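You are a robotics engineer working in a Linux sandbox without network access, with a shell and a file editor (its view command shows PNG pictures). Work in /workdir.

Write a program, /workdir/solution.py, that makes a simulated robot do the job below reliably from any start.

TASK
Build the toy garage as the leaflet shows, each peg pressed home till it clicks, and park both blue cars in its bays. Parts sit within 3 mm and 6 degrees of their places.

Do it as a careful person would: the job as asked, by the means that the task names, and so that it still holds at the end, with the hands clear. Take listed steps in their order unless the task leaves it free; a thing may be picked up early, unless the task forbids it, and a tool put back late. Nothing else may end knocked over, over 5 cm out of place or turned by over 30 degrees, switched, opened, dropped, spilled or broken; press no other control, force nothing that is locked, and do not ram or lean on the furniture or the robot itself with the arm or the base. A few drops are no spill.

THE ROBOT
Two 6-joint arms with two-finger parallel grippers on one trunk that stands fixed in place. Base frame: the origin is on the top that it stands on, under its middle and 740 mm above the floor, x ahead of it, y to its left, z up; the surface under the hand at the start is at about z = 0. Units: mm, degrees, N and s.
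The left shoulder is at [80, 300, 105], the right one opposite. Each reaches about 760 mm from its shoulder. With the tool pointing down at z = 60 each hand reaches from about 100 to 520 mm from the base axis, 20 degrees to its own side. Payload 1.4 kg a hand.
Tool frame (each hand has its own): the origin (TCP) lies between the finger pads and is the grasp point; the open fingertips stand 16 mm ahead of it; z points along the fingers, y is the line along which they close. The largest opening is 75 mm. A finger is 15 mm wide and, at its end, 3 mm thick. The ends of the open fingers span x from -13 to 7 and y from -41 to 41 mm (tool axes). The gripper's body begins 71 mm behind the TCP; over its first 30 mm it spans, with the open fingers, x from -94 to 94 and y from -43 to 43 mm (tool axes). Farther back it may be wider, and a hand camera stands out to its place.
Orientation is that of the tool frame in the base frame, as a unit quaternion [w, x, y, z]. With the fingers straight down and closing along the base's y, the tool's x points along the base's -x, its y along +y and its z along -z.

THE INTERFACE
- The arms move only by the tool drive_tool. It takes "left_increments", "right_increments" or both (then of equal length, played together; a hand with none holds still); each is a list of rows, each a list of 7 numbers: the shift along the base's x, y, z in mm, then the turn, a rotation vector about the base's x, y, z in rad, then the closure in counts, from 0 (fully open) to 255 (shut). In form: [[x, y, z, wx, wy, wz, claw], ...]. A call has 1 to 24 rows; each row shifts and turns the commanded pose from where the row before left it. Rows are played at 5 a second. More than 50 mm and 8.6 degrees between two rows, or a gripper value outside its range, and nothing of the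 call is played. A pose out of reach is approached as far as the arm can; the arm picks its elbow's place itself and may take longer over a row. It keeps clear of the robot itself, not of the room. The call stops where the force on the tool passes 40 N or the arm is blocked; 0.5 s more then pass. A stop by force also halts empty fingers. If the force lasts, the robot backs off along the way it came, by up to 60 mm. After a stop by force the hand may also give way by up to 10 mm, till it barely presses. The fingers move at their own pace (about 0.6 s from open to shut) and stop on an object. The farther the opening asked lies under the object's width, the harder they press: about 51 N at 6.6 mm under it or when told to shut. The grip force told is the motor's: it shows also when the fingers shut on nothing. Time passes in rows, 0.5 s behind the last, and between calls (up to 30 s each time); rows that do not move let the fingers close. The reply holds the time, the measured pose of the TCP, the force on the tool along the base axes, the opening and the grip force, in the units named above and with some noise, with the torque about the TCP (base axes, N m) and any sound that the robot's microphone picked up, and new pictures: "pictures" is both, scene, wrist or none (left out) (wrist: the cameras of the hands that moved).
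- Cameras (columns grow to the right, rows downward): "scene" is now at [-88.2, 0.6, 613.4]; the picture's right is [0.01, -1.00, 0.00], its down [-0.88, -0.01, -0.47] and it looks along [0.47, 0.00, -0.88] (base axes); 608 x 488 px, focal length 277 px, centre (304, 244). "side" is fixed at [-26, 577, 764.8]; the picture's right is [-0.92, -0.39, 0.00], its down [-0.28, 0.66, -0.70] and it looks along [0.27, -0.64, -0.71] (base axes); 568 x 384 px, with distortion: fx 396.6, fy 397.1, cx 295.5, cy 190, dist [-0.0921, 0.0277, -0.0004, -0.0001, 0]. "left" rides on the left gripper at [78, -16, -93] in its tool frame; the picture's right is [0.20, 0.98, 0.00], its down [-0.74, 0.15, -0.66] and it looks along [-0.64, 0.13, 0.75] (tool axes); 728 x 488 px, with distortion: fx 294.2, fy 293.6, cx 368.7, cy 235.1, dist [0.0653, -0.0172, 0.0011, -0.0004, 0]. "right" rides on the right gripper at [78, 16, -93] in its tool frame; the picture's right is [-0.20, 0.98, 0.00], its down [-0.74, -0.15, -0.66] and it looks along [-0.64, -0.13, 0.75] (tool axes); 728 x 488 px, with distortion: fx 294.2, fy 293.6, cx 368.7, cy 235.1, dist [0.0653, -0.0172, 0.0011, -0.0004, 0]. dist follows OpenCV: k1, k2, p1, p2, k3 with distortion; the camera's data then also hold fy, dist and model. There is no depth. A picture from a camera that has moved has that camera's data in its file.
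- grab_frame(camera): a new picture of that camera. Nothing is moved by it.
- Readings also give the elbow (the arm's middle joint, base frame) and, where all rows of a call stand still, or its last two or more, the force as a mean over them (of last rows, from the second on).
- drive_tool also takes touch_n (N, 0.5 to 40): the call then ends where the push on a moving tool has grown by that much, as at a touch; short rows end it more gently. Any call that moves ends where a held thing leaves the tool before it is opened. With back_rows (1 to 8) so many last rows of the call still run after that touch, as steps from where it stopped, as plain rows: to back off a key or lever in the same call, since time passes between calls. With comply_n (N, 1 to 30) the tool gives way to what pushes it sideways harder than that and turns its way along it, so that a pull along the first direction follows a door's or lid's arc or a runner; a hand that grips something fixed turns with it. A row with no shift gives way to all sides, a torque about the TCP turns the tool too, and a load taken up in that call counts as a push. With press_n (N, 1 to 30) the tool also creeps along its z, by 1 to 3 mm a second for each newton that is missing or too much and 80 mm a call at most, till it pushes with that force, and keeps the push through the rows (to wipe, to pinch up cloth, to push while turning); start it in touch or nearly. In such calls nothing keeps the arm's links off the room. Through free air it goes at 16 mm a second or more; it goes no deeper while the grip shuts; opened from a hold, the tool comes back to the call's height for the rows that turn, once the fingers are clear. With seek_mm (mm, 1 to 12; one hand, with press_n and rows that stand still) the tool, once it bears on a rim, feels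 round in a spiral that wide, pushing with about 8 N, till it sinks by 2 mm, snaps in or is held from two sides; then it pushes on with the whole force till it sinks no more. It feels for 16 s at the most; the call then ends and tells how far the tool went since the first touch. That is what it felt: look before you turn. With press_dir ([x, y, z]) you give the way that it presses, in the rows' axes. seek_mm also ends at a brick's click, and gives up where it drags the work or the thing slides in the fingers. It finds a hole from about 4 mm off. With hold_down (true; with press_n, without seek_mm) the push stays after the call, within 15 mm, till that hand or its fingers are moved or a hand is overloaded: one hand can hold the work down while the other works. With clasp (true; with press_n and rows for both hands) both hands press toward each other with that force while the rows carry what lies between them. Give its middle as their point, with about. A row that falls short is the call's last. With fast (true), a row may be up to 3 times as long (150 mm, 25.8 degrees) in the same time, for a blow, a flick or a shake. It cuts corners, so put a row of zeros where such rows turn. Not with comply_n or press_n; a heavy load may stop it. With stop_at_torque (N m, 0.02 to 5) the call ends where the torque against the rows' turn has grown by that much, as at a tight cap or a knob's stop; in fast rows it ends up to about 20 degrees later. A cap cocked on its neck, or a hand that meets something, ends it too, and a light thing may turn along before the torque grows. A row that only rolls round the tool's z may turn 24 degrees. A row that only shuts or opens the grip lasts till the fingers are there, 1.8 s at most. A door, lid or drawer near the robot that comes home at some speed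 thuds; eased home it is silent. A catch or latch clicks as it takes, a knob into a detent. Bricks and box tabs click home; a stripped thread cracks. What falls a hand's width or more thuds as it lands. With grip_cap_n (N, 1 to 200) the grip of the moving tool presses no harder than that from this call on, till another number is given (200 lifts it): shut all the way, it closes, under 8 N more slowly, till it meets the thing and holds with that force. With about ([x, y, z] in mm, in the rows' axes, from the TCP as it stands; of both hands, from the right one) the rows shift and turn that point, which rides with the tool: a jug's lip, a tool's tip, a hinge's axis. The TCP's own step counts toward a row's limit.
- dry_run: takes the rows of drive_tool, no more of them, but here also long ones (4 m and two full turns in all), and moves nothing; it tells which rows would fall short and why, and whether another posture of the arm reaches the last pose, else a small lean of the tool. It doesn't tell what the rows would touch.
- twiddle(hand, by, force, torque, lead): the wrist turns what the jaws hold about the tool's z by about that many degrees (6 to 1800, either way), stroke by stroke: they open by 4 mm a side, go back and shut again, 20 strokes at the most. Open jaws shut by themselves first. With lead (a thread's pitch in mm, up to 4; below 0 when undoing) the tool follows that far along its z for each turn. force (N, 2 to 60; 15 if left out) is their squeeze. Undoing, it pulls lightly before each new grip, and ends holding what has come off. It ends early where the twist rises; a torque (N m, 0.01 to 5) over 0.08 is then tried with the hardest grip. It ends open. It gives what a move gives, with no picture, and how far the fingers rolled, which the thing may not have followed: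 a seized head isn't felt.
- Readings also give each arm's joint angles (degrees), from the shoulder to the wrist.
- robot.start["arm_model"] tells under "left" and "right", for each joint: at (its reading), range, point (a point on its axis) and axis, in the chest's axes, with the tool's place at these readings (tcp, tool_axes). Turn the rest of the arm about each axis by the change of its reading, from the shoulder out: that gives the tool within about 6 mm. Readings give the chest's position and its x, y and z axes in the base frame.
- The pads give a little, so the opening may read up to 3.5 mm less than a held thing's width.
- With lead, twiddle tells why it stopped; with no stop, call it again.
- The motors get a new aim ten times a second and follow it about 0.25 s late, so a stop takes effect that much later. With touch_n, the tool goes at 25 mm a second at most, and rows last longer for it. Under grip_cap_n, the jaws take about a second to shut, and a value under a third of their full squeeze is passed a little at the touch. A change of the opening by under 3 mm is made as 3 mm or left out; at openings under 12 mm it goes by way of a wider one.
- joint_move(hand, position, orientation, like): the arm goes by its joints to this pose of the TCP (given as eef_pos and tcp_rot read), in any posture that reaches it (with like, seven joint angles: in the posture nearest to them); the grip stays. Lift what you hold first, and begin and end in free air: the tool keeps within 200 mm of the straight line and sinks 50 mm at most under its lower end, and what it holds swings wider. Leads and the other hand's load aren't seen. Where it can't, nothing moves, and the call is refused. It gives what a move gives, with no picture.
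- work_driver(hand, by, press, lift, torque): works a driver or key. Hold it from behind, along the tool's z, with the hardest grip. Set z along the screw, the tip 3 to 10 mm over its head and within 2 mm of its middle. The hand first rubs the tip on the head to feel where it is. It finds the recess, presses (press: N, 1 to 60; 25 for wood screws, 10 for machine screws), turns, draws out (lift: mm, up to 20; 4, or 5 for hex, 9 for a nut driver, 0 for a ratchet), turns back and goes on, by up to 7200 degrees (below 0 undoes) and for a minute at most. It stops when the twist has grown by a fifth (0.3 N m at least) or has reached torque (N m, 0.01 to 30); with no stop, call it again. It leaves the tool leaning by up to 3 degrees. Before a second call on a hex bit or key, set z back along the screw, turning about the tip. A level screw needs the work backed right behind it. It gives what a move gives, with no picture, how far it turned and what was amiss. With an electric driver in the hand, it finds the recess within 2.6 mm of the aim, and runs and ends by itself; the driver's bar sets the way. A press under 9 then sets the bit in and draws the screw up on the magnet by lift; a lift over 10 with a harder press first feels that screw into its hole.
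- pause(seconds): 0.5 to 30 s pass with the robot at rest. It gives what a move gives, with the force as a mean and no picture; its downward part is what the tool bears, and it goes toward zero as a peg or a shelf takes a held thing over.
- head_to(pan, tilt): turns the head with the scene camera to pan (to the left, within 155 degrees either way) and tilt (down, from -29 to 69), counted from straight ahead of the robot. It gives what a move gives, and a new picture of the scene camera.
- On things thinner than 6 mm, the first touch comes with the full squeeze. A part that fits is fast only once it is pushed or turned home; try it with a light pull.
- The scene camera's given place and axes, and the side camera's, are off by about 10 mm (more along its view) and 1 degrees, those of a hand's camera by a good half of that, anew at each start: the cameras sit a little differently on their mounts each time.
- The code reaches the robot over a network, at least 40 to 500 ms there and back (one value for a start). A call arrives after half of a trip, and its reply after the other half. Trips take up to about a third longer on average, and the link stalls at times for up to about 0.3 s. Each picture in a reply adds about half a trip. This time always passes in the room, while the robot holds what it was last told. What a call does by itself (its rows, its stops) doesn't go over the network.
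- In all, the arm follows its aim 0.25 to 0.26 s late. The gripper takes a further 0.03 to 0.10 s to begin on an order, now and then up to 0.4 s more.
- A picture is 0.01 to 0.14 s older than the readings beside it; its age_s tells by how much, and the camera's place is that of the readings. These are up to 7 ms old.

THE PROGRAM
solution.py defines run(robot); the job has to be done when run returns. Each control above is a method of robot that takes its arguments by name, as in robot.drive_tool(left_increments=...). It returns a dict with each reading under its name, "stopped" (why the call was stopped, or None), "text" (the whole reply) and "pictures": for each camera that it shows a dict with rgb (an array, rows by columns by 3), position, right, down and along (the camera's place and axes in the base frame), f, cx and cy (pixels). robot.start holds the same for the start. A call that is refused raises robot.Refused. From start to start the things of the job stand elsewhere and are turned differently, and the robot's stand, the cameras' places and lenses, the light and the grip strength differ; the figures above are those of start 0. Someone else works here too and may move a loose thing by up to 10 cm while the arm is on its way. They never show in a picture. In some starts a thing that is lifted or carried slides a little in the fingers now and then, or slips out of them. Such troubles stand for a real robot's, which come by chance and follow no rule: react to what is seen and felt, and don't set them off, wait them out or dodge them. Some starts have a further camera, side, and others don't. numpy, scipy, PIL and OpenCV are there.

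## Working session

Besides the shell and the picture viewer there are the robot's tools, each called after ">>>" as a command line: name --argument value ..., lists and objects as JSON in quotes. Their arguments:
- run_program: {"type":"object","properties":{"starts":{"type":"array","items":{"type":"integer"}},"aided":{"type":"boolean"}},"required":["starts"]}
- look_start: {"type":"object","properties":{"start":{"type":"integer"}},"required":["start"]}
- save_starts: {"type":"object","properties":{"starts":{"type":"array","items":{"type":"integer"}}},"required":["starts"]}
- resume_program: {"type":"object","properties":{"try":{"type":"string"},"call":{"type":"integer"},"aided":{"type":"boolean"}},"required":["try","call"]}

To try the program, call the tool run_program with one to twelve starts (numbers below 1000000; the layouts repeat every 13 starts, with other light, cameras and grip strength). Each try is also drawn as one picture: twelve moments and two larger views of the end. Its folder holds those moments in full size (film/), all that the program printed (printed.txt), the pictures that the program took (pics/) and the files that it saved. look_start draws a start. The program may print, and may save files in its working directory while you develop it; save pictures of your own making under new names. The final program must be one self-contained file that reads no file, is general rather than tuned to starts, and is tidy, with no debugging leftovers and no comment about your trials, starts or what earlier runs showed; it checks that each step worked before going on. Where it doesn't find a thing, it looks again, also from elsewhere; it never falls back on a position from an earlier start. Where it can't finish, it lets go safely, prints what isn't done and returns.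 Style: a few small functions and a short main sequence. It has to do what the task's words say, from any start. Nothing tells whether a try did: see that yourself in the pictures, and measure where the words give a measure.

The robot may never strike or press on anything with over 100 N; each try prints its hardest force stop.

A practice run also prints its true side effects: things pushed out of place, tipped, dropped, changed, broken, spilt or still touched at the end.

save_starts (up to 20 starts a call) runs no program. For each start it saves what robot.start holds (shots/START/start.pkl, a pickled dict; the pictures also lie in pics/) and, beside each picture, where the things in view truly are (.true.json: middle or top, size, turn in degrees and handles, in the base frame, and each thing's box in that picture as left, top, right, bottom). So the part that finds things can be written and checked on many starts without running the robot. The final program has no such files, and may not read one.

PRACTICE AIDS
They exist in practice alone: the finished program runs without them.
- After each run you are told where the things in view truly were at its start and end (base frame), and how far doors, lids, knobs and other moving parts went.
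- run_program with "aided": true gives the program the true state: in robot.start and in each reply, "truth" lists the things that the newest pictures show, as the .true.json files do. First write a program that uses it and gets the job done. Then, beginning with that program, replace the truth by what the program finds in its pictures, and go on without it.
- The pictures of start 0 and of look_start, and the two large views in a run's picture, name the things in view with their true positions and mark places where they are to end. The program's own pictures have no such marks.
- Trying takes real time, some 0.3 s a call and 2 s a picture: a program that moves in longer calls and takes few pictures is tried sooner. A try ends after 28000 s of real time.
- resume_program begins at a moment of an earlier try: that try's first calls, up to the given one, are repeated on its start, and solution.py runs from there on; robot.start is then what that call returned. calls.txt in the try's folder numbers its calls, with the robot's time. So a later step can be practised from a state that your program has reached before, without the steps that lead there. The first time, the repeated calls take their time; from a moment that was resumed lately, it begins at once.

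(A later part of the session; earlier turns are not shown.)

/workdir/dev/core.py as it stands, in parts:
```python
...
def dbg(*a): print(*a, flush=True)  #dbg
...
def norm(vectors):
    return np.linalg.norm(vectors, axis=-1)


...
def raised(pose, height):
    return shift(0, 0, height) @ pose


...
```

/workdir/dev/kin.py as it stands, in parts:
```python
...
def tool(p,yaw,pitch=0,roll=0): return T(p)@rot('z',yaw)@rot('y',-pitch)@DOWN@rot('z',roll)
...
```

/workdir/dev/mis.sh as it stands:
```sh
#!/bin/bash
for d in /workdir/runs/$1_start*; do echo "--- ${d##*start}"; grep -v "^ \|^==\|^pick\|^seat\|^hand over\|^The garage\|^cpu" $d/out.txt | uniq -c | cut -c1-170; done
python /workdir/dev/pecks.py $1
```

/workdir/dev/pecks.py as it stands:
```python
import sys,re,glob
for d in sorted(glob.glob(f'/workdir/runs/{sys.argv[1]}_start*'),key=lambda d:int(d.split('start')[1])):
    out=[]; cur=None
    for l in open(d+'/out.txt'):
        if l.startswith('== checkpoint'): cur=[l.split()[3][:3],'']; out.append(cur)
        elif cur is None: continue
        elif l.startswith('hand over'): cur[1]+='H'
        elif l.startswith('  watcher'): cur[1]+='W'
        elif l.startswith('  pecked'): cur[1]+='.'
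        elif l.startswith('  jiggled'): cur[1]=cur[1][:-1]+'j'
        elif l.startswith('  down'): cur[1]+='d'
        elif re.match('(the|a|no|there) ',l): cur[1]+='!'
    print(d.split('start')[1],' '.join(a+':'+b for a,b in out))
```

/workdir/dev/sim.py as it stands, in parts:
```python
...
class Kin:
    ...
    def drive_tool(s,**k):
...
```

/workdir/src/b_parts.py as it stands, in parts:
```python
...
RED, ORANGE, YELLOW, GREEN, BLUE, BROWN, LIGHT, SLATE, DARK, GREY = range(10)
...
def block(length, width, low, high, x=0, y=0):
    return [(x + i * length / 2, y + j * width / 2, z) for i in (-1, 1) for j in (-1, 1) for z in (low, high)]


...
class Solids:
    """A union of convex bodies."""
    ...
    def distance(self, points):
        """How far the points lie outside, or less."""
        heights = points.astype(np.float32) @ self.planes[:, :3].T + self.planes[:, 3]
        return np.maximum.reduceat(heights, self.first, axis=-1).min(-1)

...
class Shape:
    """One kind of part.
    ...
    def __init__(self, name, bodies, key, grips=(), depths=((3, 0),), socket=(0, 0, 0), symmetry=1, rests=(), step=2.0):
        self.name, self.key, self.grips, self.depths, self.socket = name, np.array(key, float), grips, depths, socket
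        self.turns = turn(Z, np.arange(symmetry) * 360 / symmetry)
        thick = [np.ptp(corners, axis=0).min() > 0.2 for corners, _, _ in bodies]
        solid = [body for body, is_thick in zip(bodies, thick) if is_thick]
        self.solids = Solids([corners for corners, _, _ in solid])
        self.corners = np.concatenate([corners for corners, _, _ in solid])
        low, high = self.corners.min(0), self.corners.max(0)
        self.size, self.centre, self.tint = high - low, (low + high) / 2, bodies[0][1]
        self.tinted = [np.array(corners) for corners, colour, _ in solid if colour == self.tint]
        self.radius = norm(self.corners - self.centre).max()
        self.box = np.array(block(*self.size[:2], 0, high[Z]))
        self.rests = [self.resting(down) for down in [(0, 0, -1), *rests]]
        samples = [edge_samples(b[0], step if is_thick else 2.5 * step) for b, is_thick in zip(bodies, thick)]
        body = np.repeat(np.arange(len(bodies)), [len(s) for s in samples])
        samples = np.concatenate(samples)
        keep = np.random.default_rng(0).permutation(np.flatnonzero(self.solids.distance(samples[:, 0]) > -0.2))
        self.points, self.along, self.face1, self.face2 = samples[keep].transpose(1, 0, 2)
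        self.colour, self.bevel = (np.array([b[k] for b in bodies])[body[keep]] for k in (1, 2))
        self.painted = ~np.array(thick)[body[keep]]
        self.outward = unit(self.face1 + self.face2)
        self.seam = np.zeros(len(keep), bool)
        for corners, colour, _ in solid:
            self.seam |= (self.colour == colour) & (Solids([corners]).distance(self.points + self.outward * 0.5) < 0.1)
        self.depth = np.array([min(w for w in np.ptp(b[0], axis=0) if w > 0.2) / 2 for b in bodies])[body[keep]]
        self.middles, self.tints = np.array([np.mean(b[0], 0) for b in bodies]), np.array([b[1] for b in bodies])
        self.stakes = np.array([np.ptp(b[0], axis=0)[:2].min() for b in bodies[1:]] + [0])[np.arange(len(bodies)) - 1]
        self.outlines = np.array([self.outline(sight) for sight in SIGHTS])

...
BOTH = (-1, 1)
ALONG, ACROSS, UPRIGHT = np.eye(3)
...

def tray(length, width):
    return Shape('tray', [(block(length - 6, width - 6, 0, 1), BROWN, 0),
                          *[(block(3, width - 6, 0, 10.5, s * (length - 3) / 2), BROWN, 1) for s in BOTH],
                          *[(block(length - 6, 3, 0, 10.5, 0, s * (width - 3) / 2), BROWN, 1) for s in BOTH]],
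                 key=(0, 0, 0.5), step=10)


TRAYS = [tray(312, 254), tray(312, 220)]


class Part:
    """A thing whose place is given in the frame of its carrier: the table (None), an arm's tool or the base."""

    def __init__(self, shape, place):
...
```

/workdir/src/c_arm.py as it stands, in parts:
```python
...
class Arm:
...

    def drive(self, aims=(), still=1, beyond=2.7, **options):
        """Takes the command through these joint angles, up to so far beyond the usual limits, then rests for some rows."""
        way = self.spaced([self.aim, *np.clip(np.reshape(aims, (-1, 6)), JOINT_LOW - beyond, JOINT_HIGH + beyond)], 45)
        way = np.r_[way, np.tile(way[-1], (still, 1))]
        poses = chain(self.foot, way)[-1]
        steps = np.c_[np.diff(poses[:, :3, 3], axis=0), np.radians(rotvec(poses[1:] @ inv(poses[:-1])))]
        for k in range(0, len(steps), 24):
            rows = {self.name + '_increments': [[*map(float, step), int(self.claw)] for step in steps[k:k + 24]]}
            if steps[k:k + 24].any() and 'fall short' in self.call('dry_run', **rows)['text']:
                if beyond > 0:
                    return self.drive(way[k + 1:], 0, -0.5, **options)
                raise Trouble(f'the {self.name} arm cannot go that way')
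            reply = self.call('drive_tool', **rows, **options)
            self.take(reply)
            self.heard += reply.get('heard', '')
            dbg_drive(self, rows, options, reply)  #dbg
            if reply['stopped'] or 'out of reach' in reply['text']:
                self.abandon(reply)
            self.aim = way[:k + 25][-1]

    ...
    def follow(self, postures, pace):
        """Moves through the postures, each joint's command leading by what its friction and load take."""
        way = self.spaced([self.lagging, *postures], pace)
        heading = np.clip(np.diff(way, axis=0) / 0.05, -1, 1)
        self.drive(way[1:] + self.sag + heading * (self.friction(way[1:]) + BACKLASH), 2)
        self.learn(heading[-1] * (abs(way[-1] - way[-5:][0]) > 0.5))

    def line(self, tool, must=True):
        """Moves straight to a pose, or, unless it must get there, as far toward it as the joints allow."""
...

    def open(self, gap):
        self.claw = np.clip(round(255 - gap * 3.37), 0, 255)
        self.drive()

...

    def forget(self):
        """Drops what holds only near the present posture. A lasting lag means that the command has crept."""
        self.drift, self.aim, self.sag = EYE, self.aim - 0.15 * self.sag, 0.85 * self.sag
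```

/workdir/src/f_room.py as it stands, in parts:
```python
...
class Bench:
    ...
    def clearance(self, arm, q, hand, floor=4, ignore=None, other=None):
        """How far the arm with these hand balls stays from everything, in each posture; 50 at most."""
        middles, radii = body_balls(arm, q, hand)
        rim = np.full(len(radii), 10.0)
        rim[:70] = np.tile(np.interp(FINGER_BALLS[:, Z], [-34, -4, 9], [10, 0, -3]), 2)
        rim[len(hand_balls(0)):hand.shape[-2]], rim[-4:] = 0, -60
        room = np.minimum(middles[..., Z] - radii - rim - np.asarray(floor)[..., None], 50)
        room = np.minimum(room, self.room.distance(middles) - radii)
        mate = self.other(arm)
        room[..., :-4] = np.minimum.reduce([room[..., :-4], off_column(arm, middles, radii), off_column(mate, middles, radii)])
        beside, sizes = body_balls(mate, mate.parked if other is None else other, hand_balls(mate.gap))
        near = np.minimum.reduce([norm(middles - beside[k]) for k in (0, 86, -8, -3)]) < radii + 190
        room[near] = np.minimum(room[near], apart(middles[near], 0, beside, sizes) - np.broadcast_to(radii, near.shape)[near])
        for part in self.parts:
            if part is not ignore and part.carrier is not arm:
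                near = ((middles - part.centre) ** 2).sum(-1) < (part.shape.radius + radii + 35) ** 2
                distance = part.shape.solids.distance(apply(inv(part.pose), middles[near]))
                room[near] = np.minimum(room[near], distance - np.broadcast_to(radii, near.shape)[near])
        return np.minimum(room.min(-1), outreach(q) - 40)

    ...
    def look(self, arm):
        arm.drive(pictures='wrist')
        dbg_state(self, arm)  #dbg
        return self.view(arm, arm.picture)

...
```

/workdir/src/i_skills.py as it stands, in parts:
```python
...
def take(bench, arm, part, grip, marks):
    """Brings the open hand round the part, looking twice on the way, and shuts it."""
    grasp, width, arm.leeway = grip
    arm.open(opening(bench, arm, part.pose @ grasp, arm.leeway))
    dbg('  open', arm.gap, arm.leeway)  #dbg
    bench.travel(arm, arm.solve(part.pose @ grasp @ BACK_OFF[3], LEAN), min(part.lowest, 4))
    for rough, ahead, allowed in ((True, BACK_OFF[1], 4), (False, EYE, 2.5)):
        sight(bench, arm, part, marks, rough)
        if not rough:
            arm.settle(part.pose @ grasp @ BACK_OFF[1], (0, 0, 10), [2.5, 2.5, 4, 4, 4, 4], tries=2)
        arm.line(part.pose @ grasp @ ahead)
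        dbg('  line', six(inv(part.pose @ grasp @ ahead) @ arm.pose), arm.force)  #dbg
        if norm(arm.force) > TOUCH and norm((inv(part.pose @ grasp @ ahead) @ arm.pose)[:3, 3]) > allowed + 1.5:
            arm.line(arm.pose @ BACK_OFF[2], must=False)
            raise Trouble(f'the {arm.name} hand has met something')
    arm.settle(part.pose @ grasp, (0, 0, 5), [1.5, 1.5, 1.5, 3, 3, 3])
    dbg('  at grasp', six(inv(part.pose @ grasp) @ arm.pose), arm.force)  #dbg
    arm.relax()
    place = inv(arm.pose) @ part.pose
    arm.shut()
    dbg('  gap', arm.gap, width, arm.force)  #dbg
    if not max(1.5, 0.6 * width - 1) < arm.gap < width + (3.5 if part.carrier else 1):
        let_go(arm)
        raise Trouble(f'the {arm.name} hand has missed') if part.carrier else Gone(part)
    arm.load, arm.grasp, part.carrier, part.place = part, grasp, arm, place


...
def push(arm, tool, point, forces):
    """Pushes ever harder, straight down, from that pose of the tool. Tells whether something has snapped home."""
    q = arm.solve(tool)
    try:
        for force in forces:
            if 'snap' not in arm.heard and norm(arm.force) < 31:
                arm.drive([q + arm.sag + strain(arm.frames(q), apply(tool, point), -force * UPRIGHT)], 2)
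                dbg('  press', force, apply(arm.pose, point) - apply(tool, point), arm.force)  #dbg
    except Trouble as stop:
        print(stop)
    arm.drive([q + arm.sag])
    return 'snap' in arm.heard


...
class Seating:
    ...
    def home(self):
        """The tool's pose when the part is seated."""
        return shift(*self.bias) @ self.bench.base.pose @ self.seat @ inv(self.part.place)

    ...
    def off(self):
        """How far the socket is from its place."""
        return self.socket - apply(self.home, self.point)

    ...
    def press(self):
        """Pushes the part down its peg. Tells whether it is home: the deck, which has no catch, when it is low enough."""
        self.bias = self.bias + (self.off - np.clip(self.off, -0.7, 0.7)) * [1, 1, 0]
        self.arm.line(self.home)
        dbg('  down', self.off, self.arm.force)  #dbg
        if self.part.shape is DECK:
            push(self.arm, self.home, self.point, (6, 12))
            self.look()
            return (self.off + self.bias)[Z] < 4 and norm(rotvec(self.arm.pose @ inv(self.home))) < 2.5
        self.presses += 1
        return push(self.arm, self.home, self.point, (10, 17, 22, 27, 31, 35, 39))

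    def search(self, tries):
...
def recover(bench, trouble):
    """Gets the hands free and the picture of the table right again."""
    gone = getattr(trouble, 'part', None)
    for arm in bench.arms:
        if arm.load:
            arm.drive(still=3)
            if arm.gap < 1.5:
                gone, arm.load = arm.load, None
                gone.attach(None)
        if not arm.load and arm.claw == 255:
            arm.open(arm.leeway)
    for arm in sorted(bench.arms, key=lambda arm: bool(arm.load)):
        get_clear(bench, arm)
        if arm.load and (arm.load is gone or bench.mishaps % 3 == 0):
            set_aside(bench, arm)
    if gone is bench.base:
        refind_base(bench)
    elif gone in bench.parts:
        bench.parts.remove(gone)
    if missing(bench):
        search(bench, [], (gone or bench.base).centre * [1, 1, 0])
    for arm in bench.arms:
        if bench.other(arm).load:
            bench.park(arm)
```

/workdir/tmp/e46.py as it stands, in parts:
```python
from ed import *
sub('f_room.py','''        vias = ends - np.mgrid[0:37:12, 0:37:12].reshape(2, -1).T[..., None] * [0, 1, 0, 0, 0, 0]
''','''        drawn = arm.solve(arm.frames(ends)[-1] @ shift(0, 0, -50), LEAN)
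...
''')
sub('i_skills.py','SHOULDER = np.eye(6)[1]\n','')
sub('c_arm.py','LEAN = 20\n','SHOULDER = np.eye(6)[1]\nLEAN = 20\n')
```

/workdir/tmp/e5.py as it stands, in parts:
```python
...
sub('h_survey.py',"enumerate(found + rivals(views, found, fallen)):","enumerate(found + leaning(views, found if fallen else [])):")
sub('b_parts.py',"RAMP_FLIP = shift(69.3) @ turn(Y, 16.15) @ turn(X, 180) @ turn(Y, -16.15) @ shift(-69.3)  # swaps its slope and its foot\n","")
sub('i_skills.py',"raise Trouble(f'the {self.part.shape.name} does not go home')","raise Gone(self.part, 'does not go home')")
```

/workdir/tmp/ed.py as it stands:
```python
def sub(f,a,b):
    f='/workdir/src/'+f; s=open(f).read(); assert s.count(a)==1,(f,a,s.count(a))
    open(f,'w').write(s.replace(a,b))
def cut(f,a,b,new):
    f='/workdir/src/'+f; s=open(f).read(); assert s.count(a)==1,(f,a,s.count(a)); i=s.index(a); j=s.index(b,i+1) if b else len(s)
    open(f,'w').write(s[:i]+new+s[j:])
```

```bash
cd /workdir/tmp && cat > e.py <<'E'
from ed import *
sub('c_arm.py','''    def drive(self, aims=(), still=1, beyond=2.7, **options):
        """Takes the command through these joint angles, up to so far beyond the usual limits, then rests for some rows."""
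''','''    def drive(self, aims=(), still=1, beyond=2.7, rehearse=True, **options):
        """Takes the command through these joint angles, up to so far beyond the usual limits, then rests for some rows."""
''')
sub('c_arm.py',"if steps[k:k + 24].any() and 'fall short'","if rehearse and steps[k:k + 24].any() and 'fall short'")
sub('i_skills.py','''    """Pushes ever harder, straight down, from that pose of the tool. Tells whether something has snapped home."""
''','''    """Pushes ever harder, straight down, from that pose of the tool. Tells whether something has snapped home.

    Nothing is rehearsed here: a click may come between two calls, and a dry run reports no sound.
    """
''')
sub('i_skills.py',"-force * UPRIGHT)], 2)","-force * UPRIGHT)], 2, rehearse=False)")
sub('i_skills.py',"    arm.drive([q + arm.sag])\n","    arm.drive([q + arm.sag], rehearse=False)\n")
sub('i_skills.py','''        return push(self.arm, self.home, self.point, (10, 17, 22, 27, 31, 35, 39))
''','''        return push(self.arm, self.home, self.point, (10, 17, 22, 27, 31, 35, 39)) or self.holds()

    def holds(self):
        """Tries a light pull. A part that the garage follows is fast, although no click was heard."""
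        pressed = self.arm.lagging
        self.arm.line(raised(self.arm.pose, 8))
        self.look()
        fast = self.off[Z] < 5
        if fast:
            self.arm.follow([pressed], 12)
        return fast
''')
sub('b_parts.py','self.solids = Solids([corners for corners, _, _ in solid])','self.solids = self.berth = Solids([corners for corners, _, _ in solid])')
cut('b_parts.py','def tray(length, width):','TRAYS =','''def tray(length, width):
    """A tray; the hands give its rim a wider berth, since a finger that hooks it would jerk all that stands inside."""
    def rim(height):
        return [wall for s in BOTH for wall in (block(3, width - 6, 0, height, s * (length - 3) / 2),
                                                block(length - 6, 3, 0, height, 0, s * (width - 3) / 2))]

    floor = block(length - 6, width - 6, 0, 1)
    shape = Shape('tray', [(floor, BROWN, 0), *[(wall, BROWN, 1) for wall in rim(10.5)]], key=(0, 0, 0.5), step=10)
    shape.berth = Solids([floor, *rim(12.5)])
    return shape


''')
sub('f_room.py','distance = part.shape.solids.distance(','distance = part.shape.berth.distance(')
E
python e.py && cd .. && python build.py && cat > solution.py <<'E'
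def run(robot):
    def go(claw,**o):
        t=go.t
        r=robot.drive_tool(right_increments=[[0,0,0,0,0,0,claw]],**o)
        go.t=r['clock']; print(claw,o,round(r['clock']-t,2),r['right_gripper_width'],r['right_grip_force'],r['stopped'])
    go.t=0
    go(80);go(80);go(255);go(255);go(80);go(80)
    for cap in (7,5,3,1.5):
        go(255,grip_cap_n=cap);go(255);go(255);go(255);go(80);go(80)
    go(255,grip_cap_n=200);go(255);go(80)
    for c in (95,110,125,140,155): go(c)
E
```

```text
(no output)
```

>>> run_program --starts '[0]'

```text
start 0: the program ran to its end; ended at 45 s after 38 calls; force stops 0; side effects: none; picture: runs/034_start0/film.png
truly, at the start (base frame, mm): garage base middle [253.0, -2.0, 12.0], turned 46.0 degrees; parking deck middle [399.0, 291.0, 25.0], turned -90.0 degrees; mini coupe middle [240.0, -250.0, 17.0], turned -90.0 degrees; mini coupe middle [242.0, -386.0, 17.0], turned -132.0 degrees; fuel pump middle [361.0, -336.0, 12.0], turned -78.0 degrees; fuel pump middle [400.0, -392.0, 27.0], turned -90.0 degrees; pillar middle [465.0, -218.0, 45.0], turned -90.0 degrees; pillar middle [465.0, -276.0, 45.0], turned -90.0 degrees; pillar middle [465.0, -334.0, 45.0], turned -90.0 degrees; pillar middle [465.0, -392.0, 45.0], turned -90.0 degrees; garage ramp middle [254.0, 289.0, 45.0], turned -90.0 degrees; lamp post middle [400.0, -218.0, 38.0], turned -90.0 degrees; lamp post middle [400.0, -276.0, 38.0], turned -90.0 degrees; parking sign middle [330.0, -392.0, 36.0], turned -90.0 degrees; railing middle [328.0, -234.0, 9.0], turned 103.0 degrees; railing middle [294.0, -270.0, 16.0], turned -90.0 degrees
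truly, at the end (base frame, mm): garage base middle [253.0, -2.0, 12.0], turned 46.0 degrees; parking deck middle [399.0, 291.0, 25.0], turned -90.0 degrees; mini coupe middle [240.0, -250.0, 17.0], turned -90.0 degrees; mini coupe middle [242.0, -386.0, 17.0], turned -132.0 degrees; fuel pump middle [361.0, -336.0, 12.0], turned -78.0 degrees; fuel pump middle [400.0, -392.0, 27.0], turned -90.0 degrees; pillar middle [465.0, -218.0, 45.0], turned -90.0 degrees; pillar middle [465.0, -276.0, 45.0], turned -90.0 degrees; pillar middle [465.0, -334.0, 45.0], turned -90.0 degrees; pillar middle [465.0, -392.0, 45.0], turned -90.0 degrees; garage ramp middle [254.0, 289.0, 45.0], turned -90.0 degrees; lamp post middle [400.0, -218.0, 38.0], turned -90.0 degrees; lamp post middle [400.0, -276.0, 38.0], turned -90.0 degrees; parking sign middle [330.0, -392.0, 36.0], turned -90.0 degrees; railing middle [328.0, -234.0, 9.0], turned 103.0 degrees; railing middle [294.0, -270.0, 16.0], turned -90.0 degrees
80 {} 1.0 51.0 0.1 None
80 {} 0.8 51.0 0.0 None
255 {} 1.1 0.0 39.2 None
255 {} 0.8 0.0 38.9 None
80 {} 1.2 51.9 0.1 None
80 {} 0.8 51.9 0.0 None
255 {'grip_cap_n': 7} 3.7 0.0 25.8 None
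255 {} 0.8 0.0 26.1 None
255 {} 0.8 0.0 26.4 None
255 {} 0.7 0.0 26.1 None
80 {} 1.2 51.8 0.1 None
80 {} 0.8 51.8 0.0 None
255 {'grip_cap_n': 5} 3.8 0.0 0.0 None
255 {} 0.7 0.0 0.1 None
255 {} 0.8 0.0 0.0 None
255 {} 0.8 0.0 0.0 None
80 {} 1.1 51.2 0.1 None
80 {} 0.8 51.2 0.1 None
255 {'grip_cap_n': 3} 3.8 0.0 5.1 None
255 {} 0.8 0.0 4.8 None
255 {} 0.8 0.0 5.2 None
255 {} 0.7 0.0 4.6 None
80 {} 1.2 51.7 0.1 None
80 {} 0.8 51.7 0.1 None
255 {'grip_cap_n': 1.5} 3.6 0.0 39.0 None
255 {} 0.7 0.0 39.4 None
255 {} 0.8 0.0 39.0 None
255 {} 0.8 0.0 39.4 None
80 {} 1.2 51.2 0.1 None
80 {} 0.7 51.2 0.1 None
255 {'grip_cap_n': 200} 1.0 0.0 37.3 None
255 {} 0.8 0.0 37.2 None
80 {} 1.1 51.9 0.0 None
95 {} 0.8 46.9 0.0 None
110 {} 1.0 42.9 0.1 None
125 {} 1.0 37.9 0.2 None
140 {} 0.9 33.9 0.2 None
155 {} 0.8 28.9 0.1 None
```

```bash
cd /workdir/tmp && cat > e.py <<'E'
from ed import *
cut('c_arm.py','    def open(self, gap):','    def forget(self):','''    def open(self, gap, squeeze=200):
        self.claw = np.clip(round(255 - gap * 3.37), 0, 255)
        self.drive(grip_cap_n=squeeze)

    def shut(self, widest):
        """Shuts the fingers slowly and lightly, then hard, unless they have met something wider than that."""
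        for squeeze in (6, 200, 200, 200):
            before = self.gap
            self.open(0, squeeze)
            dbg('    shut', self.gap, self.force)  #dbg
            if self.gap > widest or squeeze > 6 and self.gap > before - 0.5:
                break

''')
sub('i_skills.py','    arm.shut()\n','    arm.shut(width + 8)\n')
sub('i_skills.py','''    gone = getattr(trouble, 'part', None)
    for arm in bench.arms:
        if arm.load:
            arm.drive(still=3)
            if arm.gap < 1.5:
''','''    gone = getattr(trouble, 'part', None)
    tangled = 'force' in str(trouble) and bench.mishaps > 1 and norm((bench.arms[0].pose - bench.arms[1].pose)[:3, 3]) < 60
    for arm in bench.arms:
        if arm.load:
            arm.drive(still=3)
            if arm.gap < 1.5 or tangled:
''')
E
python e.py && cd .. && grep -n "\.shut(\|\.open(" src/*.py | cut -c1-140; python build.py && cp dev/full.py solution.py
```

```text
src/c_arm.py:232:            self.open(0, squeeze)
src/i_skills.py:95:    arm.open(opening(bench, arm, part.pose @ grasp, arm.leeway))
src/i_skills.py:111:    arm.shut(width + 8)
src/i_skills.py:122:    arm.open(arm.leeway)
src/i_skills.py:282:            watcher.open(75)
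src/i_skills.py:468:            arm.open(arm.leeway)
```

>>> run_program --starts '[78,81,82,86,83,84,85,87,88,89]' --aided true

```text
start 78: the program ran to its end; ended at 1412 s after 995 calls; force stops 0; side effects: none; picture: runs/035_start78/film.png
truly, at the start (base frame, mm): garage base middle [253.0, -2.0, 12.0], turned 46.0 degrees; parking deck middle [399.0, 291.0, 25.0], turned -90.0 degrees; mini coupe middle [240.0, -250.0, 17.0], turned -90.0 degrees; mini coupe middle [242.0, -386.0, 17.0], turned -132.0 degrees; fuel pump middle [361.0, -336.0, 12.0], turned -78.0 degrees; fuel pump middle [400.0, -392.0, 27.0], turned -90.0 degrees; pillar middle [465.0, -218.0, 45.0], turned -90.0 degrees; pillar middle [465.0, -276.0, 45.0], turned -90.0 degrees; pillar middle [465.0, -334.0, 45.0], turned -90.0 degrees; pillar middle [465.0, -392.0, 45.0], turned -90.0 degrees; garage ramp middle [254.0, 289.0, 45.0], turned -90.0 degrees; lamp post middle [400.0, -218.0, 38.0], turned -90.0 degrees; lamp post middle [400.0, -276.0, 38.0], turned -90.0 degrees; parking sign middle [330.0, -392.0, 36.0], turned -90.0 degrees; railing middle [328.0, -234.0, 9.0], turned 103.0 degrees; railing middle [294.0, -270.0, 16.0], turned -90.0 degrees
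truly, at the end (base frame, mm): garage base middle [253.0, -3.0, 12.0], turned 46.0 degrees; parking deck middle [211.0, -46.0, 95.0], turned 46.0 degrees; mini coupe middle [186.0, -21.0, 103.0], turned 46.0 degrees; mini coupe middle [234.0, -70.0, 103.0], turned 45.0 degrees; fuel pump middle [194.0, -63.0, 37.0], turned -134.0 degrees; fuel pump middle [227.0, -29.0, 37.0], turned -134.0 degrees; pillar middle [216.0, -137.0, 55.0], turned 136.0 degrees; pillar middle [302.0, -50.0, 55.0], turned 135.0 degrees; pillar middle [119.0, -42.0, 55.0], turned -45.0 degrees; pillar middle [205.0, 45.0, 55.0], turned 45.0 degrees; garage ramp middle [307.0, 52.0, 55.0], turned 46.0 degrees; lamp post middle [138.0, -62.0, 124.0], turned -45.0 degrees; lamp post middle [197.0, -119.0, 124.0], turned 46.0 degrees; parking sign middle [167.0, -91.0, 122.0], turned 45.0 degrees; railing middle [159.0, 4.0, 102.0], turned 46.0 degrees; railing middle [262.0, -96.0, 102.0], turned -134.0 degrees

start 81: the program ran to its end; ended at 2331 s after 1621 calls; force stops 0; side effects: none; picture: runs/035_start81/film.png
truly, at the start (base frame, mm): garage base middle [322.0, 212.0, 12.0], turned -16.0 degrees; parking deck middle [378.0, 489.0, 25.0], turned -90.0 degrees; mini coupe middle [221.0, -19.0, 17.0], turned -102.0 degrees; mini coupe middle [240.0, -155.0, 17.0], turned -90.0 degrees; fuel pump middle [391.0, -142.0, 12.0], turned -166.0 degrees; fuel pump middle [400.0, -192.0, 27.0], turned -90.0 degrees; pillar middle [465.0, -18.0, 45.0], turned -90.0 degrees; pillar middle [465.0, -76.0, 45.0], turned -90.0 degrees; pillar middle [465.0, -134.0, 45.0], turned -90.0 degrees; pillar middle [465.0, -192.0, 45.0], turned -90.0 degrees; garage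 ramp middle [233.0, 489.0, 45.0], turned -90.0 degrees; lamp post middle [400.0, -18.0, 38.0], turned -90.0 degrees; lamp post middle [400.0, -76.0, 38.0], turned -90.0 degrees; parking sign middle [330.0, -192.0, 36.0], turned -90.0 degrees; railing middle [330.0, -12.0, 9.0], turned 162.0 degrees; railing middle [295.0, -129.0, 9.0], turned 93.0 degrees
truly, at the end (base frame, mm): garage base middle [321.0, 214.0, 12.0], turned -17.0 degrees; parking deck middle [262.0, 233.0, 95.0], turned -17.0 degrees; mini coupe middle [252.0, 201.0, 103.0], turned -16.0 degrees; mini coupe middle [273.0, 266.0, 103.0], turned -17.0 degrees; fuel pump middle [286.0, 225.0, 37.0], turned 163.0 degrees; fuel pump middle [240.0, 239.0, 37.0], turned 163.0 degrees; pillar middle [341.0, 279.0, 55.0], turned -17.0 degrees; pillar middle [302.0, 149.0, 55.0], turned 73.0 degrees; pillar middle [185.0, 184.0, 55.0], turned 164.0 degrees; pillar middle [224.0, 314.0, 55.0], turned 75.0 degrees; garage ramp middle [395.0, 192.0, 55.0], turned -16.0 degrees; lamp post middle [215.0, 290.0, 124.0], turned -17.0 degrees; lamp post middle [191.0, 211.0, 124.0], turned -17.0 degrees; parking sign middle [203.0, 250.0, 122.0], turned -17.0 degrees; railing middle [242.0, 164.0, 102.0], turned 163.0 degrees; railing middle [283.0, 302.0, 102.0], turned 163.0 degrees

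start 82: the program ran to its end; ended at 1591 s after 1327 calls; force stops 0; side effects: none; picture: runs/035_start82/film.png
truly, at the start (base frame, mm): garage base middle [302.0, 201.0, 12.0], turned -90.0 degrees; parking deck middle [379.0, 479.0, 25.0], turned -90.0 degrees; mini coupe middle [240.0, -50.0, 17.0], turned -90.0 degrees; mini coupe middle [287.0, -126.0, 17.0], turned -93.0 degrees; fuel pump middle [363.0, -5.0, 12.0], turned 68.0 degrees; fuel pump middle [369.0, -116.0, 12.0], turned 88.0 degrees; pillar middle [465.0, -18.0, 45.0], turned -90.0 degrees; pillar middle [465.0, -76.0, 45.0], turned -90.0 degrees; pillar middle [465.0, -134.0, 45.0], turned -90.0 degrees; pillar middle [465.0, -192.0, 45.0], turned -90.0 degrees; garage ramp middle [234.0, 479.0, 45.0], turned -90.0 degrees; lamp post middle [400.0, -18.0, 38.0], turned -90.0 degrees; lamp post middle [400.0, -76.0, 38.0], turned -90.0 degrees; parking sign middle [330.0, -192.0, 36.0], turned -90.0 degrees; railing middle [335.0, -96.0, 9.0], turned 85.0 degrees; railing middle [66.0, -144.0, 5.0], turned 70.0 degrees
truly, at the end (base frame, mm): garage base middle [301.0, 201.0, 12.0], turned -89.0 degrees; parking deck middle [300.0, 262.0, 95.0], turned -89.0 degrees; mini coupe middle [333.0, 262.0, 103.0], turned -90.0 degrees; mini coupe middle [266.0, 261.0, 103.0], turned -90.0 degrees; fuel pump middle [300.0, 286.0, 37.0], turned 91.0 degrees; fuel pump middle [301.0, 238.0, 37.0], turned -90.0 degrees; pillar middle [369.0, 201.0, 55.0], turned -179.0 degrees; pillar middle [368.0, 323.0, 55.0], turned -180.0 degrees; pillar middle [233.0, 200.0, 55.0], turned -90.0 degrees; pillar middle [232.0, 322.0, 55.0], turned 90.0 degrees; garage ramp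 middle [302.0, 124.0, 55.0], turned -89.0 degrees; lamp post middle [340.0, 324.0, 124.0], turned 0.0 degrees; lamp post middle [258.0, 323.0, 124.0], turned 0.0 degrees; parking sign middle [299.0, 324.0, 122.0], turned -90.0 degrees; railing middle [372.0, 263.0, 102.0], turned 91.0 degrees; railing middle [228.0, 261.0, 102.0], turned 90.0 degrees

start 86: the program ran to its end; ended at 2458 s after 1728 calls; force stops 0; side effects: none; picture: runs/035_start86/film.png
truly, at the start (base frame, mm): garage base middle [297.0, 231.0, 12.0], turned 161.0 degrees; parking deck middle [400.0, 490.0, 25.0], turned -90.0 degrees; mini coupe middle [240.0, -50.0, 17.0], turned -90.0 degrees; mini coupe middle [240.0, -155.0, 17.0], turned -90.0 degrees; fuel pump middle [334.0, -131.0, 12.0], turned 97.0 degrees; fuel pump middle [424.0, 52.0, 8.0], turned -132.0 degrees; pillar middle [465.0, -18.0, 45.0], turned -90.0 degrees; pillar middle [465.0, -76.0, 45.0], turned -90.0 degrees; pillar middle [465.0, -134.0, 45.0], turned -90.0 degrees; pillar middle [465.0, -192.0, 45.0], turned -90.0 degrees; garage ramp middle [260.0, 473.0, 28.0], turned 74.0 degrees; lamp post middle [400.0, -18.0, 38.0], turned -90.0 degrees; lamp post middle [400.0, -76.0, 38.0], turned -90.0 degrees; parking sign middle [330.0, -192.0, 36.0], turned -90.0 degrees; railing middle [199.0, 54.0, 5.0], turned -1.0 degrees; railing middle [142.0, -156.0, 5.0], turned 138.0 degrees
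truly, at the end (base frame, mm): garage base middle [296.0, 232.0, 12.0], turned 161.0 degrees; parking deck middle [353.0, 213.0, 95.0], turned 161.0 degrees; mini coupe middle [365.0, 244.0, 103.0], turned 161.0 degrees; mini coupe middle [341.0, 181.0, 103.0], turned 161.0 degrees; fuel pump middle [377.0, 204.0, 37.0], turned 162.0 degrees; pillar middle [434.0, 256.0, 55.0], turned 71.0 degrees; pillar middle [390.0, 128.0, 55.0], turned 161.0 degrees; pillar middle [318.0, 296.0, 55.0], turned 70.0 degrees; pillar middle [274.0, 167.0, 55.0], turned 161.0 degrees; garage ramp middle [224.0, 256.0, 55.0], turned 161.0 degrees; lamp post middle [425.0, 231.0, 124.0], turned -19.0 degrees; lamp post middle [399.0, 154.0, 124.0], turned -109.0 degrees; parking sign middle [412.0, 193.0, 122.0], turned 161.0 degrees; railing middle [377.0, 281.0, 102.0], turned 161.0 degrees; railing middle [330.0, 145.0, 102.0], turned -19.0 degrees; deck tray middle [350.0, 490.0, 7.0], turned -90.0 degrees

start 83: the program ran to its end; ended at 2218 s after 1429 calls; force stops 0; side effects: none; picture: runs/035_start83/film.png
truly, at the start (base frame, mm): garage base middle [311.0, 198.0, 12.0], turned -176.0 degrees; parking deck middle [384.0, 490.0, 25.0], turned 83.0 degrees; mini coupe middle [240.0, -50.0, 17.0], turned -90.0 degrees; mini coupe middle [246.0, -187.0, 17.0], turned 11.0 degrees; fuel pump middle [277.0, 41.0, 8.0], turned -106.0 degrees; fuel pump middle [315.0, -155.0, 12.0], turned -86.0 degrees; pillar middle [465.0, -18.0, 45.0], turned -90.0 degrees; pillar middle [465.0, -76.0, 45.0], turned -90.0 degrees; pillar middle [465.0, -134.0, 45.0], turned -90.0 degrees; pillar middle [465.0, -192.0, 45.0], turned -90.0 degrees; garage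 ramp middle [228.0, 510.0, 45.0], turned -85.0 degrees; lamp post middle [400.0, -18.0, 38.0], turned -90.0 degrees; lamp post middle [400.0, -76.0, 38.0], turned -90.0 degrees; parking sign middle [330.0, -192.0, 36.0], turned -90.0 degrees; railing middle [342.0, -70.0, 16.0], turned -90.0 degrees; railing middle [294.0, -70.0, 16.0], turned -90.0 degrees
truly, at the end (base frame, mm): garage base middle [310.0, 198.0, 12.0], turned -176.0 degrees; parking deck middle [371.0, 202.0, 95.0], turned -176.0 degrees; mini coupe middle [372.0, 166.0, 103.0], turned -176.0 degrees; mini coupe middle [367.0, 234.0, 103.0], turned -176.0 degrees; fuel pump middle [347.0, 200.0, 37.0], turned 4.0 degrees; fuel pump middle [395.0, 203.0, 37.0], turned 4.0 degrees; pillar middle [436.0, 138.0, 55.0], turned -176.0 degrees; pillar middle [428.0, 274.0, 55.0], turned -87.0 degrees; pillar middle [306.0, 266.0, 55.0], turned -87.0 degrees; pillar middle [314.0, 130.0, 55.0], turned 94.0 degrees; garage ramp middle [234.0, 193.0, 55.0], turned -176.0 degrees; lamp post middle [435.0, 165.0, 124.0], turned -176.0 degrees; lamp post middle [430.0, 247.0, 124.0], turned -86.0 degrees; parking sign middle [433.0, 206.0, 122.0], turned -176.0 degrees; railing middle [366.0, 274.0, 102.0], turned 4.0 degrees; railing middle [376.0, 130.0, 102.0], turned 4.0 degrees

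start 84: the program ran to its end; ended at 1746 s after 1337 calls; force stops 0; side effects: none; picture: runs/035_start84/film.png
truly, at the start (base frame, mm): garage base middle [297.0, 262.0, 12.0], turned -95.0 degrees; parking deck middle [354.0, 547.0, 25.0], turned -7.0 degrees; mini coupe middle [190.0, 0.0, 17.0], turned -90.0 degrees; mini coupe middle [0.0, -114.0, 13.0], turned 8.0 degrees; fuel pump middle [266.0, 52.0, 12.0], turned -81.0 degrees; fuel pump middle [350.0, -142.0, 27.0], turned -90.0 degrees; pillar middle [415.0, 32.0, 45.0], turned -90.0 degrees; pillar middle [415.0, -26.0, 45.0], turned -90.0 degrees; pillar middle [415.0, -84.0, 45.0], turned -90.0 degrees; pillar middle [415.0, -142.0, 45.0], turned -90.0 degrees; garage ramp middle [198.0, 586.0, 28.0], turned -87.0 degrees; lamp post middle [350.0, 32.0, 38.0], turned -90.0 degrees; lamp post middle [350.0, -26.0, 38.0], turned -90.0 degrees; parking sign middle [280.0, -142.0, 36.0], turned -90.0 degrees; railing middle [367.0, 101.0, 5.0], turned 14.0 degrees; railing middle [202.0, -107.0, 9.0], turned 114.0 degrees
truly, at the end (base frame, mm): garage base middle [295.0, 263.0, 12.0], turned -95.0 degrees; parking deck middle [300.0, 323.0, 95.0], turned -94.0 degrees; mini coupe middle [334.0, 321.0, 103.0], turned -95.0 degrees; mini coupe middle [267.0, 326.0, 103.0], turned -95.0 degrees; fuel pump middle [298.0, 300.0, 37.0], turned 86.0 degrees; fuel pump middle [302.0, 348.0, 37.0], turned 85.0 degrees; pillar middle [373.0, 379.0, 55.0], turned 85.0 degrees; pillar middle [363.0, 257.0, 55.0], turned -95.0 degrees; pillar middle [237.0, 390.0, 55.0], turned 85.0 degrees; pillar middle [227.0, 268.0, 55.0], turned -94.0 degrees; garage ramp middle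 [289.0, 187.0, 55.0], turned -95.0 degrees; lamp post middle [264.0, 388.0, 124.0], turned -5.0 degrees; lamp post middle [346.0, 382.0, 124.0], turned -4.0 degrees; parking sign middle [305.0, 385.0, 122.0], turned 85.0 degrees; railing middle [228.0, 329.0, 102.0], turned -95.0 degrees; railing middle [372.0, 318.0, 102.0], turned 86.0 degrees

start 85: the program ran to its end; ended at 1683 s after 1242 calls; force stops 0; side effects: none; picture: runs/035_start85/film.png
truly, at the start (base frame, mm): garage base middle [241.0, 129.0, 12.0], turned -177.0 degrees; parking deck middle [383.0, 416.0, 25.0], turned -83.0 degrees; mini coupe middle [240.0, -100.0, 17.0], turned -90.0 degrees; mini coupe middle [174.0, -176.0, 13.0], turned -86.0 degrees; fuel pump middle [380.0, -167.0, 12.0], turned 173.0 degrees; fuel pump middle [372.0, -245.0, 12.0], turned 180.0 degrees; pillar middle [465.0, -68.0, 45.0], turned -90.0 degrees; pillar middle [465.0, -126.0, 45.0], turned -90.0 degrees; pillar middle [465.0, -184.0, 45.0], turned -90.0 degrees; pillar middle [465.0, -242.0, 45.0], turned -90.0 degrees; garage ramp middle [239.0, 396.0, 45.0], turned -83.0 degrees; lamp post middle [400.0, -68.0, 38.0], turned -90.0 degrees; lamp post middle [400.0, -126.0, 38.0], turned -90.0 degrees; parking sign middle [330.0, -242.0, 36.0], turned -90.0 degrees; railing middle [348.0, -209.0, 9.0], turned -2.0 degrees; railing middle [294.0, -120.0, 16.0], turned -90.0 degrees
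truly, at the end (base frame, mm): garage base middle [241.0, 128.0, 12.0], turned -177.0 degrees; parking deck middle [301.0, 131.0, 95.0], turned -177.0 degrees; mini coupe middle [302.0, 97.0, 103.0], turned -178.0 degrees; mini coupe middle [300.0, 165.0, 103.0], turned -177.0 degrees; fuel pump middle [278.0, 130.0, 37.0], turned -178.0 degrees; fuel pump middle [326.0, 132.0, 37.0], turned 2.0 degrees; pillar middle [359.0, 202.0, 55.0], turned -177.0 degrees; pillar middle [238.0, 196.0, 55.0], turned -88.0 degrees; pillar middle [366.0, 66.0, 55.0], turned 2.0 degrees; pillar middle [244.0, 60.0, 55.0], turned -87.0 degrees; garage ramp middle [164.0, 125.0, 55.0], turned -177.0 degrees; lamp post middle [365.0, 92.0, 124.0], turned -177.0 degrees; lamp post middle [361.0, 174.0, 124.0], turned -177.0 degrees; parking sign middle [363.0, 133.0, 122.0], turned -177.0 degrees; railing middle [298.0, 203.0, 102.0], turned -178.0 degrees; railing middle [304.0, 59.0, 102.0], turned 2.0 degrees

start 87: the program ran to its end; ended at 1931 s after 1266 calls; force stops 0; side effects: none; picture: runs/035_start87/film.png
truly, at the start (base frame, mm): garage base middle [220.0, -85.0, 12.0], turned -166.0 degrees; parking deck middle [372.0, 169.0, 25.0], turned -93.0 degrees; mini coupe middle [234.0, -312.0, 17.0], turned -151.0 degrees; mini coupe middle [240.0, -455.0, 17.0], turned -90.0 degrees; fuel pump middle [400.0, -434.0, 27.0], turned -90.0 degrees; fuel pump middle [383.0, -481.0, 12.0], turned 35.0 degrees; pillar middle [465.0, -318.0, 45.0], turned -90.0 degrees; pillar middle [465.0, -376.0, 45.0], turned -90.0 degrees; pillar middle [465.0, -434.0, 45.0], turned -90.0 degrees; pillar middle [465.0, -492.0, 45.0], turned -90.0 degrees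; garage ramp middle [227.0, 176.0, 45.0], turned -93.0 degrees; lamp post middle [400.0, -318.0, 38.0], turned -90.0 degrees; lamp post middle [400.0, -376.0, 38.0], turned -90.0 degrees; parking sign middle [330.0, -492.0, 36.0], turned -90.0 degrees; railing middle [320.0, -429.0, 9.0], turned -123.0 degrees; railing middle [126.0, -441.0, 5.0], turned 49.0 degrees
truly, at the end (base frame, mm): garage base middle [220.0, -84.0, 12.0], turned -166.0 degrees; parking deck middle [278.0, -69.0, 95.0], turned -165.0 degrees; mini coupe middle [287.0, -103.0, 103.0], turned -165.0 degrees; mini coupe middle [270.0, -38.0, 103.0], turned -167.0 degrees; fuel pump middle [302.0, -63.0, 37.0], turned 14.0 degrees; fuel pump middle [256.0, -75.0, 37.0], turned -166.0 degrees; pillar middle [321.0, 12.0, 55.0], turned -75.0 degrees; pillar middle [203.0, -18.0, 55.0], turned -166.0 degrees; pillar middle [355.0, -120.0, 55.0], turned -166.0 degrees; pillar middle [237.0, -150.0, 55.0], turned 104.0 degrees; garage ramp middle [146.0, -103.0, 55.0], turned -165.0 degrees; lamp post middle [328.0, -13.0, 124.0], turned -75.0 degrees; lamp post middle [349.0, -93.0, 124.0], turned 15.0 degrees; parking sign middle [338.0, -53.0, 122.0], turned 15.0 degrees; railing middle [297.0, -138.0, 102.0], turned 15.0 degrees; railing middle [260.0, 1.0, 102.0], turned -165.0 degrees

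start 88: the program ran to its end; ended at 1578 s after 1254 calls; force stops 0; side effects: none; picture: runs/035_start88/film.png
truly, at the start (base frame, mm): garage base middle [333.0, 193.0, 12.0], turned 86.0 degrees; parking deck middle [380.0, 491.0, 25.0], turned -172.0 degrees; mini coupe middle [233.0, -36.0, 17.0], turned -136.0 degrees; mini coupe middle [68.0, -142.0, 13.0], turned 126.0 degrees; fuel pump middle [376.0, -143.0, 12.0], turned 85.0 degrees; fuel pump middle [414.0, -168.0, 12.0], turned -63.0 degrees; pillar middle [465.0, -18.0, 45.0], turned -90.0 degrees; pillar middle [465.0, -76.0, 45.0], turned -90.0 degrees; pillar middle [465.0, -134.0, 45.0], turned -90.0 degrees; pillar middle [465.0, -192.0, 45.0], turned -90.0 degrees; garage ramp middle [255.0, 489.0, 45.0], turned -90.0 degrees; lamp post middle [400.0, -18.0, 38.0], turned -90.0 degrees; lamp post middle [400.0, -76.0, 38.0], turned -90.0 degrees; parking sign middle [330.0, -192.0, 36.0], turned -90.0 degrees; railing middle [346.0, -15.0, 9.0], turned 157.0 degrees; railing middle [278.0, -121.0, 9.0], turned 143.0 degrees
truly, at the end (base frame, mm): garage base middle [333.0, 194.0, 12.0], turned 86.0 degrees; parking deck middle [329.0, 134.0, 95.0], turned 86.0 degrees; mini coupe middle [363.0, 131.0, 103.0], turned 86.0 degrees; mini coupe middle [295.0, 137.0, 103.0], turned 85.0 degrees; fuel pump middle [331.0, 157.0, 37.0], turned -94.0 degrees; fuel pump middle [327.0, 109.0, 37.0], turned 86.0 degrees; pillar middle [401.0, 189.0, 55.0], turned 176.0 degrees; pillar middle [266.0, 199.0, 55.0], turned -94.0 degrees; pillar middle [392.0, 67.0, 55.0], turned -5.0 degrees; pillar middle [257.0, 77.0, 55.0], turned -4.0 degrees; garage ramp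 middle [339.0, 270.0, 55.0], turned 86.0 degrees; lamp post middle [365.0, 69.0, 124.0], turned -5.0 degrees; lamp post middle [283.0, 75.0, 124.0], turned -94.0 degrees; parking sign middle [324.0, 72.0, 122.0], turned -94.0 degrees; railing middle [401.0, 128.0, 102.0], turned -94.0 degrees; railing middle [257.0, 139.0, 102.0], turned 85.0 degrees

start 89: the program ran to its end; ended at 2083 s after 1452 calls; force stops 0; side effects: none; picture: runs/035_start89/film.png
truly, at the start (base frame, mm): garage base middle [265.0, -189.0, 12.0], turned 82.0 degrees; parking deck middle [400.0, 90.0, 25.0], turned -90.0 degrees; mini coupe middle [240.0, -450.0, 17.0], turned -90.0 degrees; mini coupe middle [46.0, -577.0, 13.0], turned -137.0 degrees; fuel pump middle [260.0, -362.0, 8.0], turned 91.0 degrees; fuel pump middle [362.0, -535.0, 12.0], turned 145.0 degrees; pillar middle [465.0, -418.0, 45.0], turned -90.0 degrees; pillar middle [465.0, -476.0, 45.0], turned -90.0 degrees; pillar middle [465.0, -534.0, 45.0], turned -90.0 degrees; pillar middle [465.0, -592.0, 45.0], turned -90.0 degrees; garage ramp middle [243.0, 96.0, 28.0], turned -89.0 degrees; lamp post middle [400.0, -418.0, 38.0], turned -90.0 degrees; lamp post middle [400.0, -476.0, 38.0], turned -90.0 degrees; parking sign middle [330.0, -592.0, 36.0], turned -90.0 degrees; railing middle [360.0, -440.0, 9.0], turned 100.0 degrees; railing middle [127.0, -459.0, 5.0], turned -47.0 degrees
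truly, at the end (base frame, mm): garage base middle [265.0, -187.0, 12.0], turned 82.0 degrees; parking deck middle [256.0, -248.0, 95.0], turned 82.0 degrees; mini coupe middle [223.0, -242.0, 103.0], turned 81.0 degrees; mini coupe middle [290.0, -252.0, 103.0], turned 81.0 degrees; fuel pump middle [253.0, -271.0, 37.0], turned 83.0 degrees; fuel pump middle [260.0, -224.0, 37.0], turned -98.0 degrees; pillar middle [315.0, -317.0, 55.0], turned 171.0 degrees; pillar middle [197.0, -178.0, 55.0], turned -8.0 degrees; pillar middle [332.0, -197.0, 55.0], turned -8.0 degrees; pillar middle [180.0, -299.0, 55.0], turned 82.0 degrees; garage ramp middle [275.0, -111.0, 55.0], turned 82.0 degrees; lamp post middle [287.0, -315.0, 124.0], turned 172.0 degrees; lamp post middle [206.0, -303.0, 124.0], turned -8.0 degrees; parking sign middle [247.0, -309.0, 122.0], turned -98.0 degrees; railing middle [185.0, -237.0, 102.0], turned -99.0 degrees; railing middle [327.0, -258.0, 102.0], turned 82.0 degrees
```

```bash
cd /workdir && bash dev/mis.sh 035 2>&1 | cut -c1-200; grep -c "'snap'" runs/035_start*/out.txt; cat > /tmp/h.py <<'E'
import re,glob,numpy as np,collections
rows=[]
for f in glob.glob('/workdir/runs/035_start*/out.txt'):
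    sh=[];kind=None;ho=False
    for l in open(f):
        if l.startswith('pick'): kind=l.split()[1];ho=False
        if l.startswith('hand over'): ho=True
        if l.startswith('    shut'): sh.append(float(l.split()[1]))
        if l.startswith('  gap'):
            w=float(l.split()[2]); rows.append((kind,ho,w,sh,f[-12:-8])); sh=[]
for ho in (False,True):
    d=np.array([r[3][0]-r[2] for r in rows if r[1]==ho]); print(ho,len(d),np.percentile(d,[0,5,50,95,100]).round(1))
for r in rows:
    if abs(r[3][0]-r[2])>3 or abs(r[3][-1]-r[2])>3: print(r)
E
python /tmp/h.py
```

```text
--- 78
--- 81
      1 the left arm cannot reach so far
      1 the right hand has met something
--- 82
      1 a car stands askew
--- 83
      1 a pump is not where it was
      1 a base is not where it was
      1 a pillar cannot be seated as it is held
      1 the right arm was stopped: out of reach
--- 84
      1 the left hand has met something
--- 85
      2 a car is not where it was
--- 86
      1 a ramp cannot be seated as it is held
      1 the left hand does not see what it is to take
      1 a railing is not where it was
--- 87
      1 the right hand has missed
--- 88
      1 a railing is not where it was
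--- 89
      1 the left hand has met something
      1 a ramp is not where it was
78 pum:.d pum:H.d pil:.d pil:.d pil:.d pil:j.d dec:W.d ram:j.d sig:.d lam:.d lam:.d car:. car:. rai:.d rai:H.d
81 pum:H.d pum:HHH.d pil:.d pil:HH.d pil:HHj.d pil:H! pil:HHHW.d dec:W.d ram:HH.d sig:HH.d lam:j.d lam:.d car:. car:. rai:! rai:HW.d rai:H.d
82 pum:H.d pum:HH.d pil:.d pil:.d pil:.d pil:HH.d dec:W.d ram:HH.d sig:HH.d lam:.d lam:.d car:. car:.! car:W. rai:Hjd rai:H.d
83 pum:! pum:HW.d pum:H.d pil:! pil:Wj.d pil:.d pil:! pil:HHW.d! pil:.d dec:HWj.d ram:jd sig:j.d lam:.d lam:.d car:HH. car:HH. rai:jd rai:jd
84 pum:.d pum:H.d pil:.d pil:.d pil:.d pil:HH.d dec:W.d ram:HH.d sig:j.d lam:.d lam:jjW.d car:! car:W. car:. rai:H.d rai:Hj.d
85 pum:H.d pum:H.d pil:.d pil:jd pil:jd pil:.d dec:Wjd ram:jd sig:HH.d lam:jd lam:.d car:. car:! car:! car:HHW. rai:jd rai:H.d
86 pum:H.d pum:H.d pil:.d pil:HHjd pil:.d pil:HH.d dec:W.d ram:H! ram:HH! ram:HHHW.d sig:HH.d lam:jd lam:.d car:. car:HH. rai:H.d rai:! rai:HHHW.d
87 pum:.d pum:Hjd pil:.d pil:.d pil:.d pil:.d dec:W.d ram:jjWjd sig:.d lam:.d lam:.d car:. car:HH! car:HW. rai:HHj.d rai:Hjd
88 pum:H.d pum:Hjd pil:jd pil:jd pil:.d pil:.d dec:Wjd ram:j.d sig:.d lam:.d lam:.d car:. car:HHH. rai:! rai:HW.d rai:Hjd
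89 pum:HH.d pum:HHj.d pil:.d pil:.d pil:.d pil:HH.d dec:HHWjd ram:! ram:! ram:HWj.d sig:.d lam:.d lam:.d car:. car:. rai:HHjd rai:HH.d
runs/035_start78/out.txt:12
runs/035_start81/out.txt:12
runs/035_start82/out.txt:12
runs/035_start83/out.txt:12
runs/035_start84/out.txt:12
runs/035_start85/out.txt:12
runs/035_start86/out.txt:12
runs/035_start87/out.txt:12
runs/035_start88/out.txt:12
runs/035_start89/out.txt:12
False 156 [-10.2  -0.9  -0.2   0.8   4.6]
True 99 [-7.8 -1.2 -0.2  0.8  4.8]
('pillar', True, 18.0, [22.0, 21.3, 21.3], 'rt81')
('ramp', True, 42.0, [35.3, 34.6, 34.6], 'rt81')
('pump', False, 22.0, [26.6, 21.2, 21.2], 'rt88')
('ramp', False, 42.0, [31.8, 30.9, 30.9], 'rt86')
('ramp', True, 42.0, [37.2, 31.2, 31.2], 'rt86')
('ramp', True, 42.0, [34.2, 33.0, 33.0], 'rt86')
('ramp', False, 42.0, [31.9, 31.2, 31.2], 'rt89')
('car', True, 31.0, [35.8, 35.1, 35.1], 'rt87')
('ramp', True, 42.0, [35.7, 34.5, 34.5], 'rt82')
```

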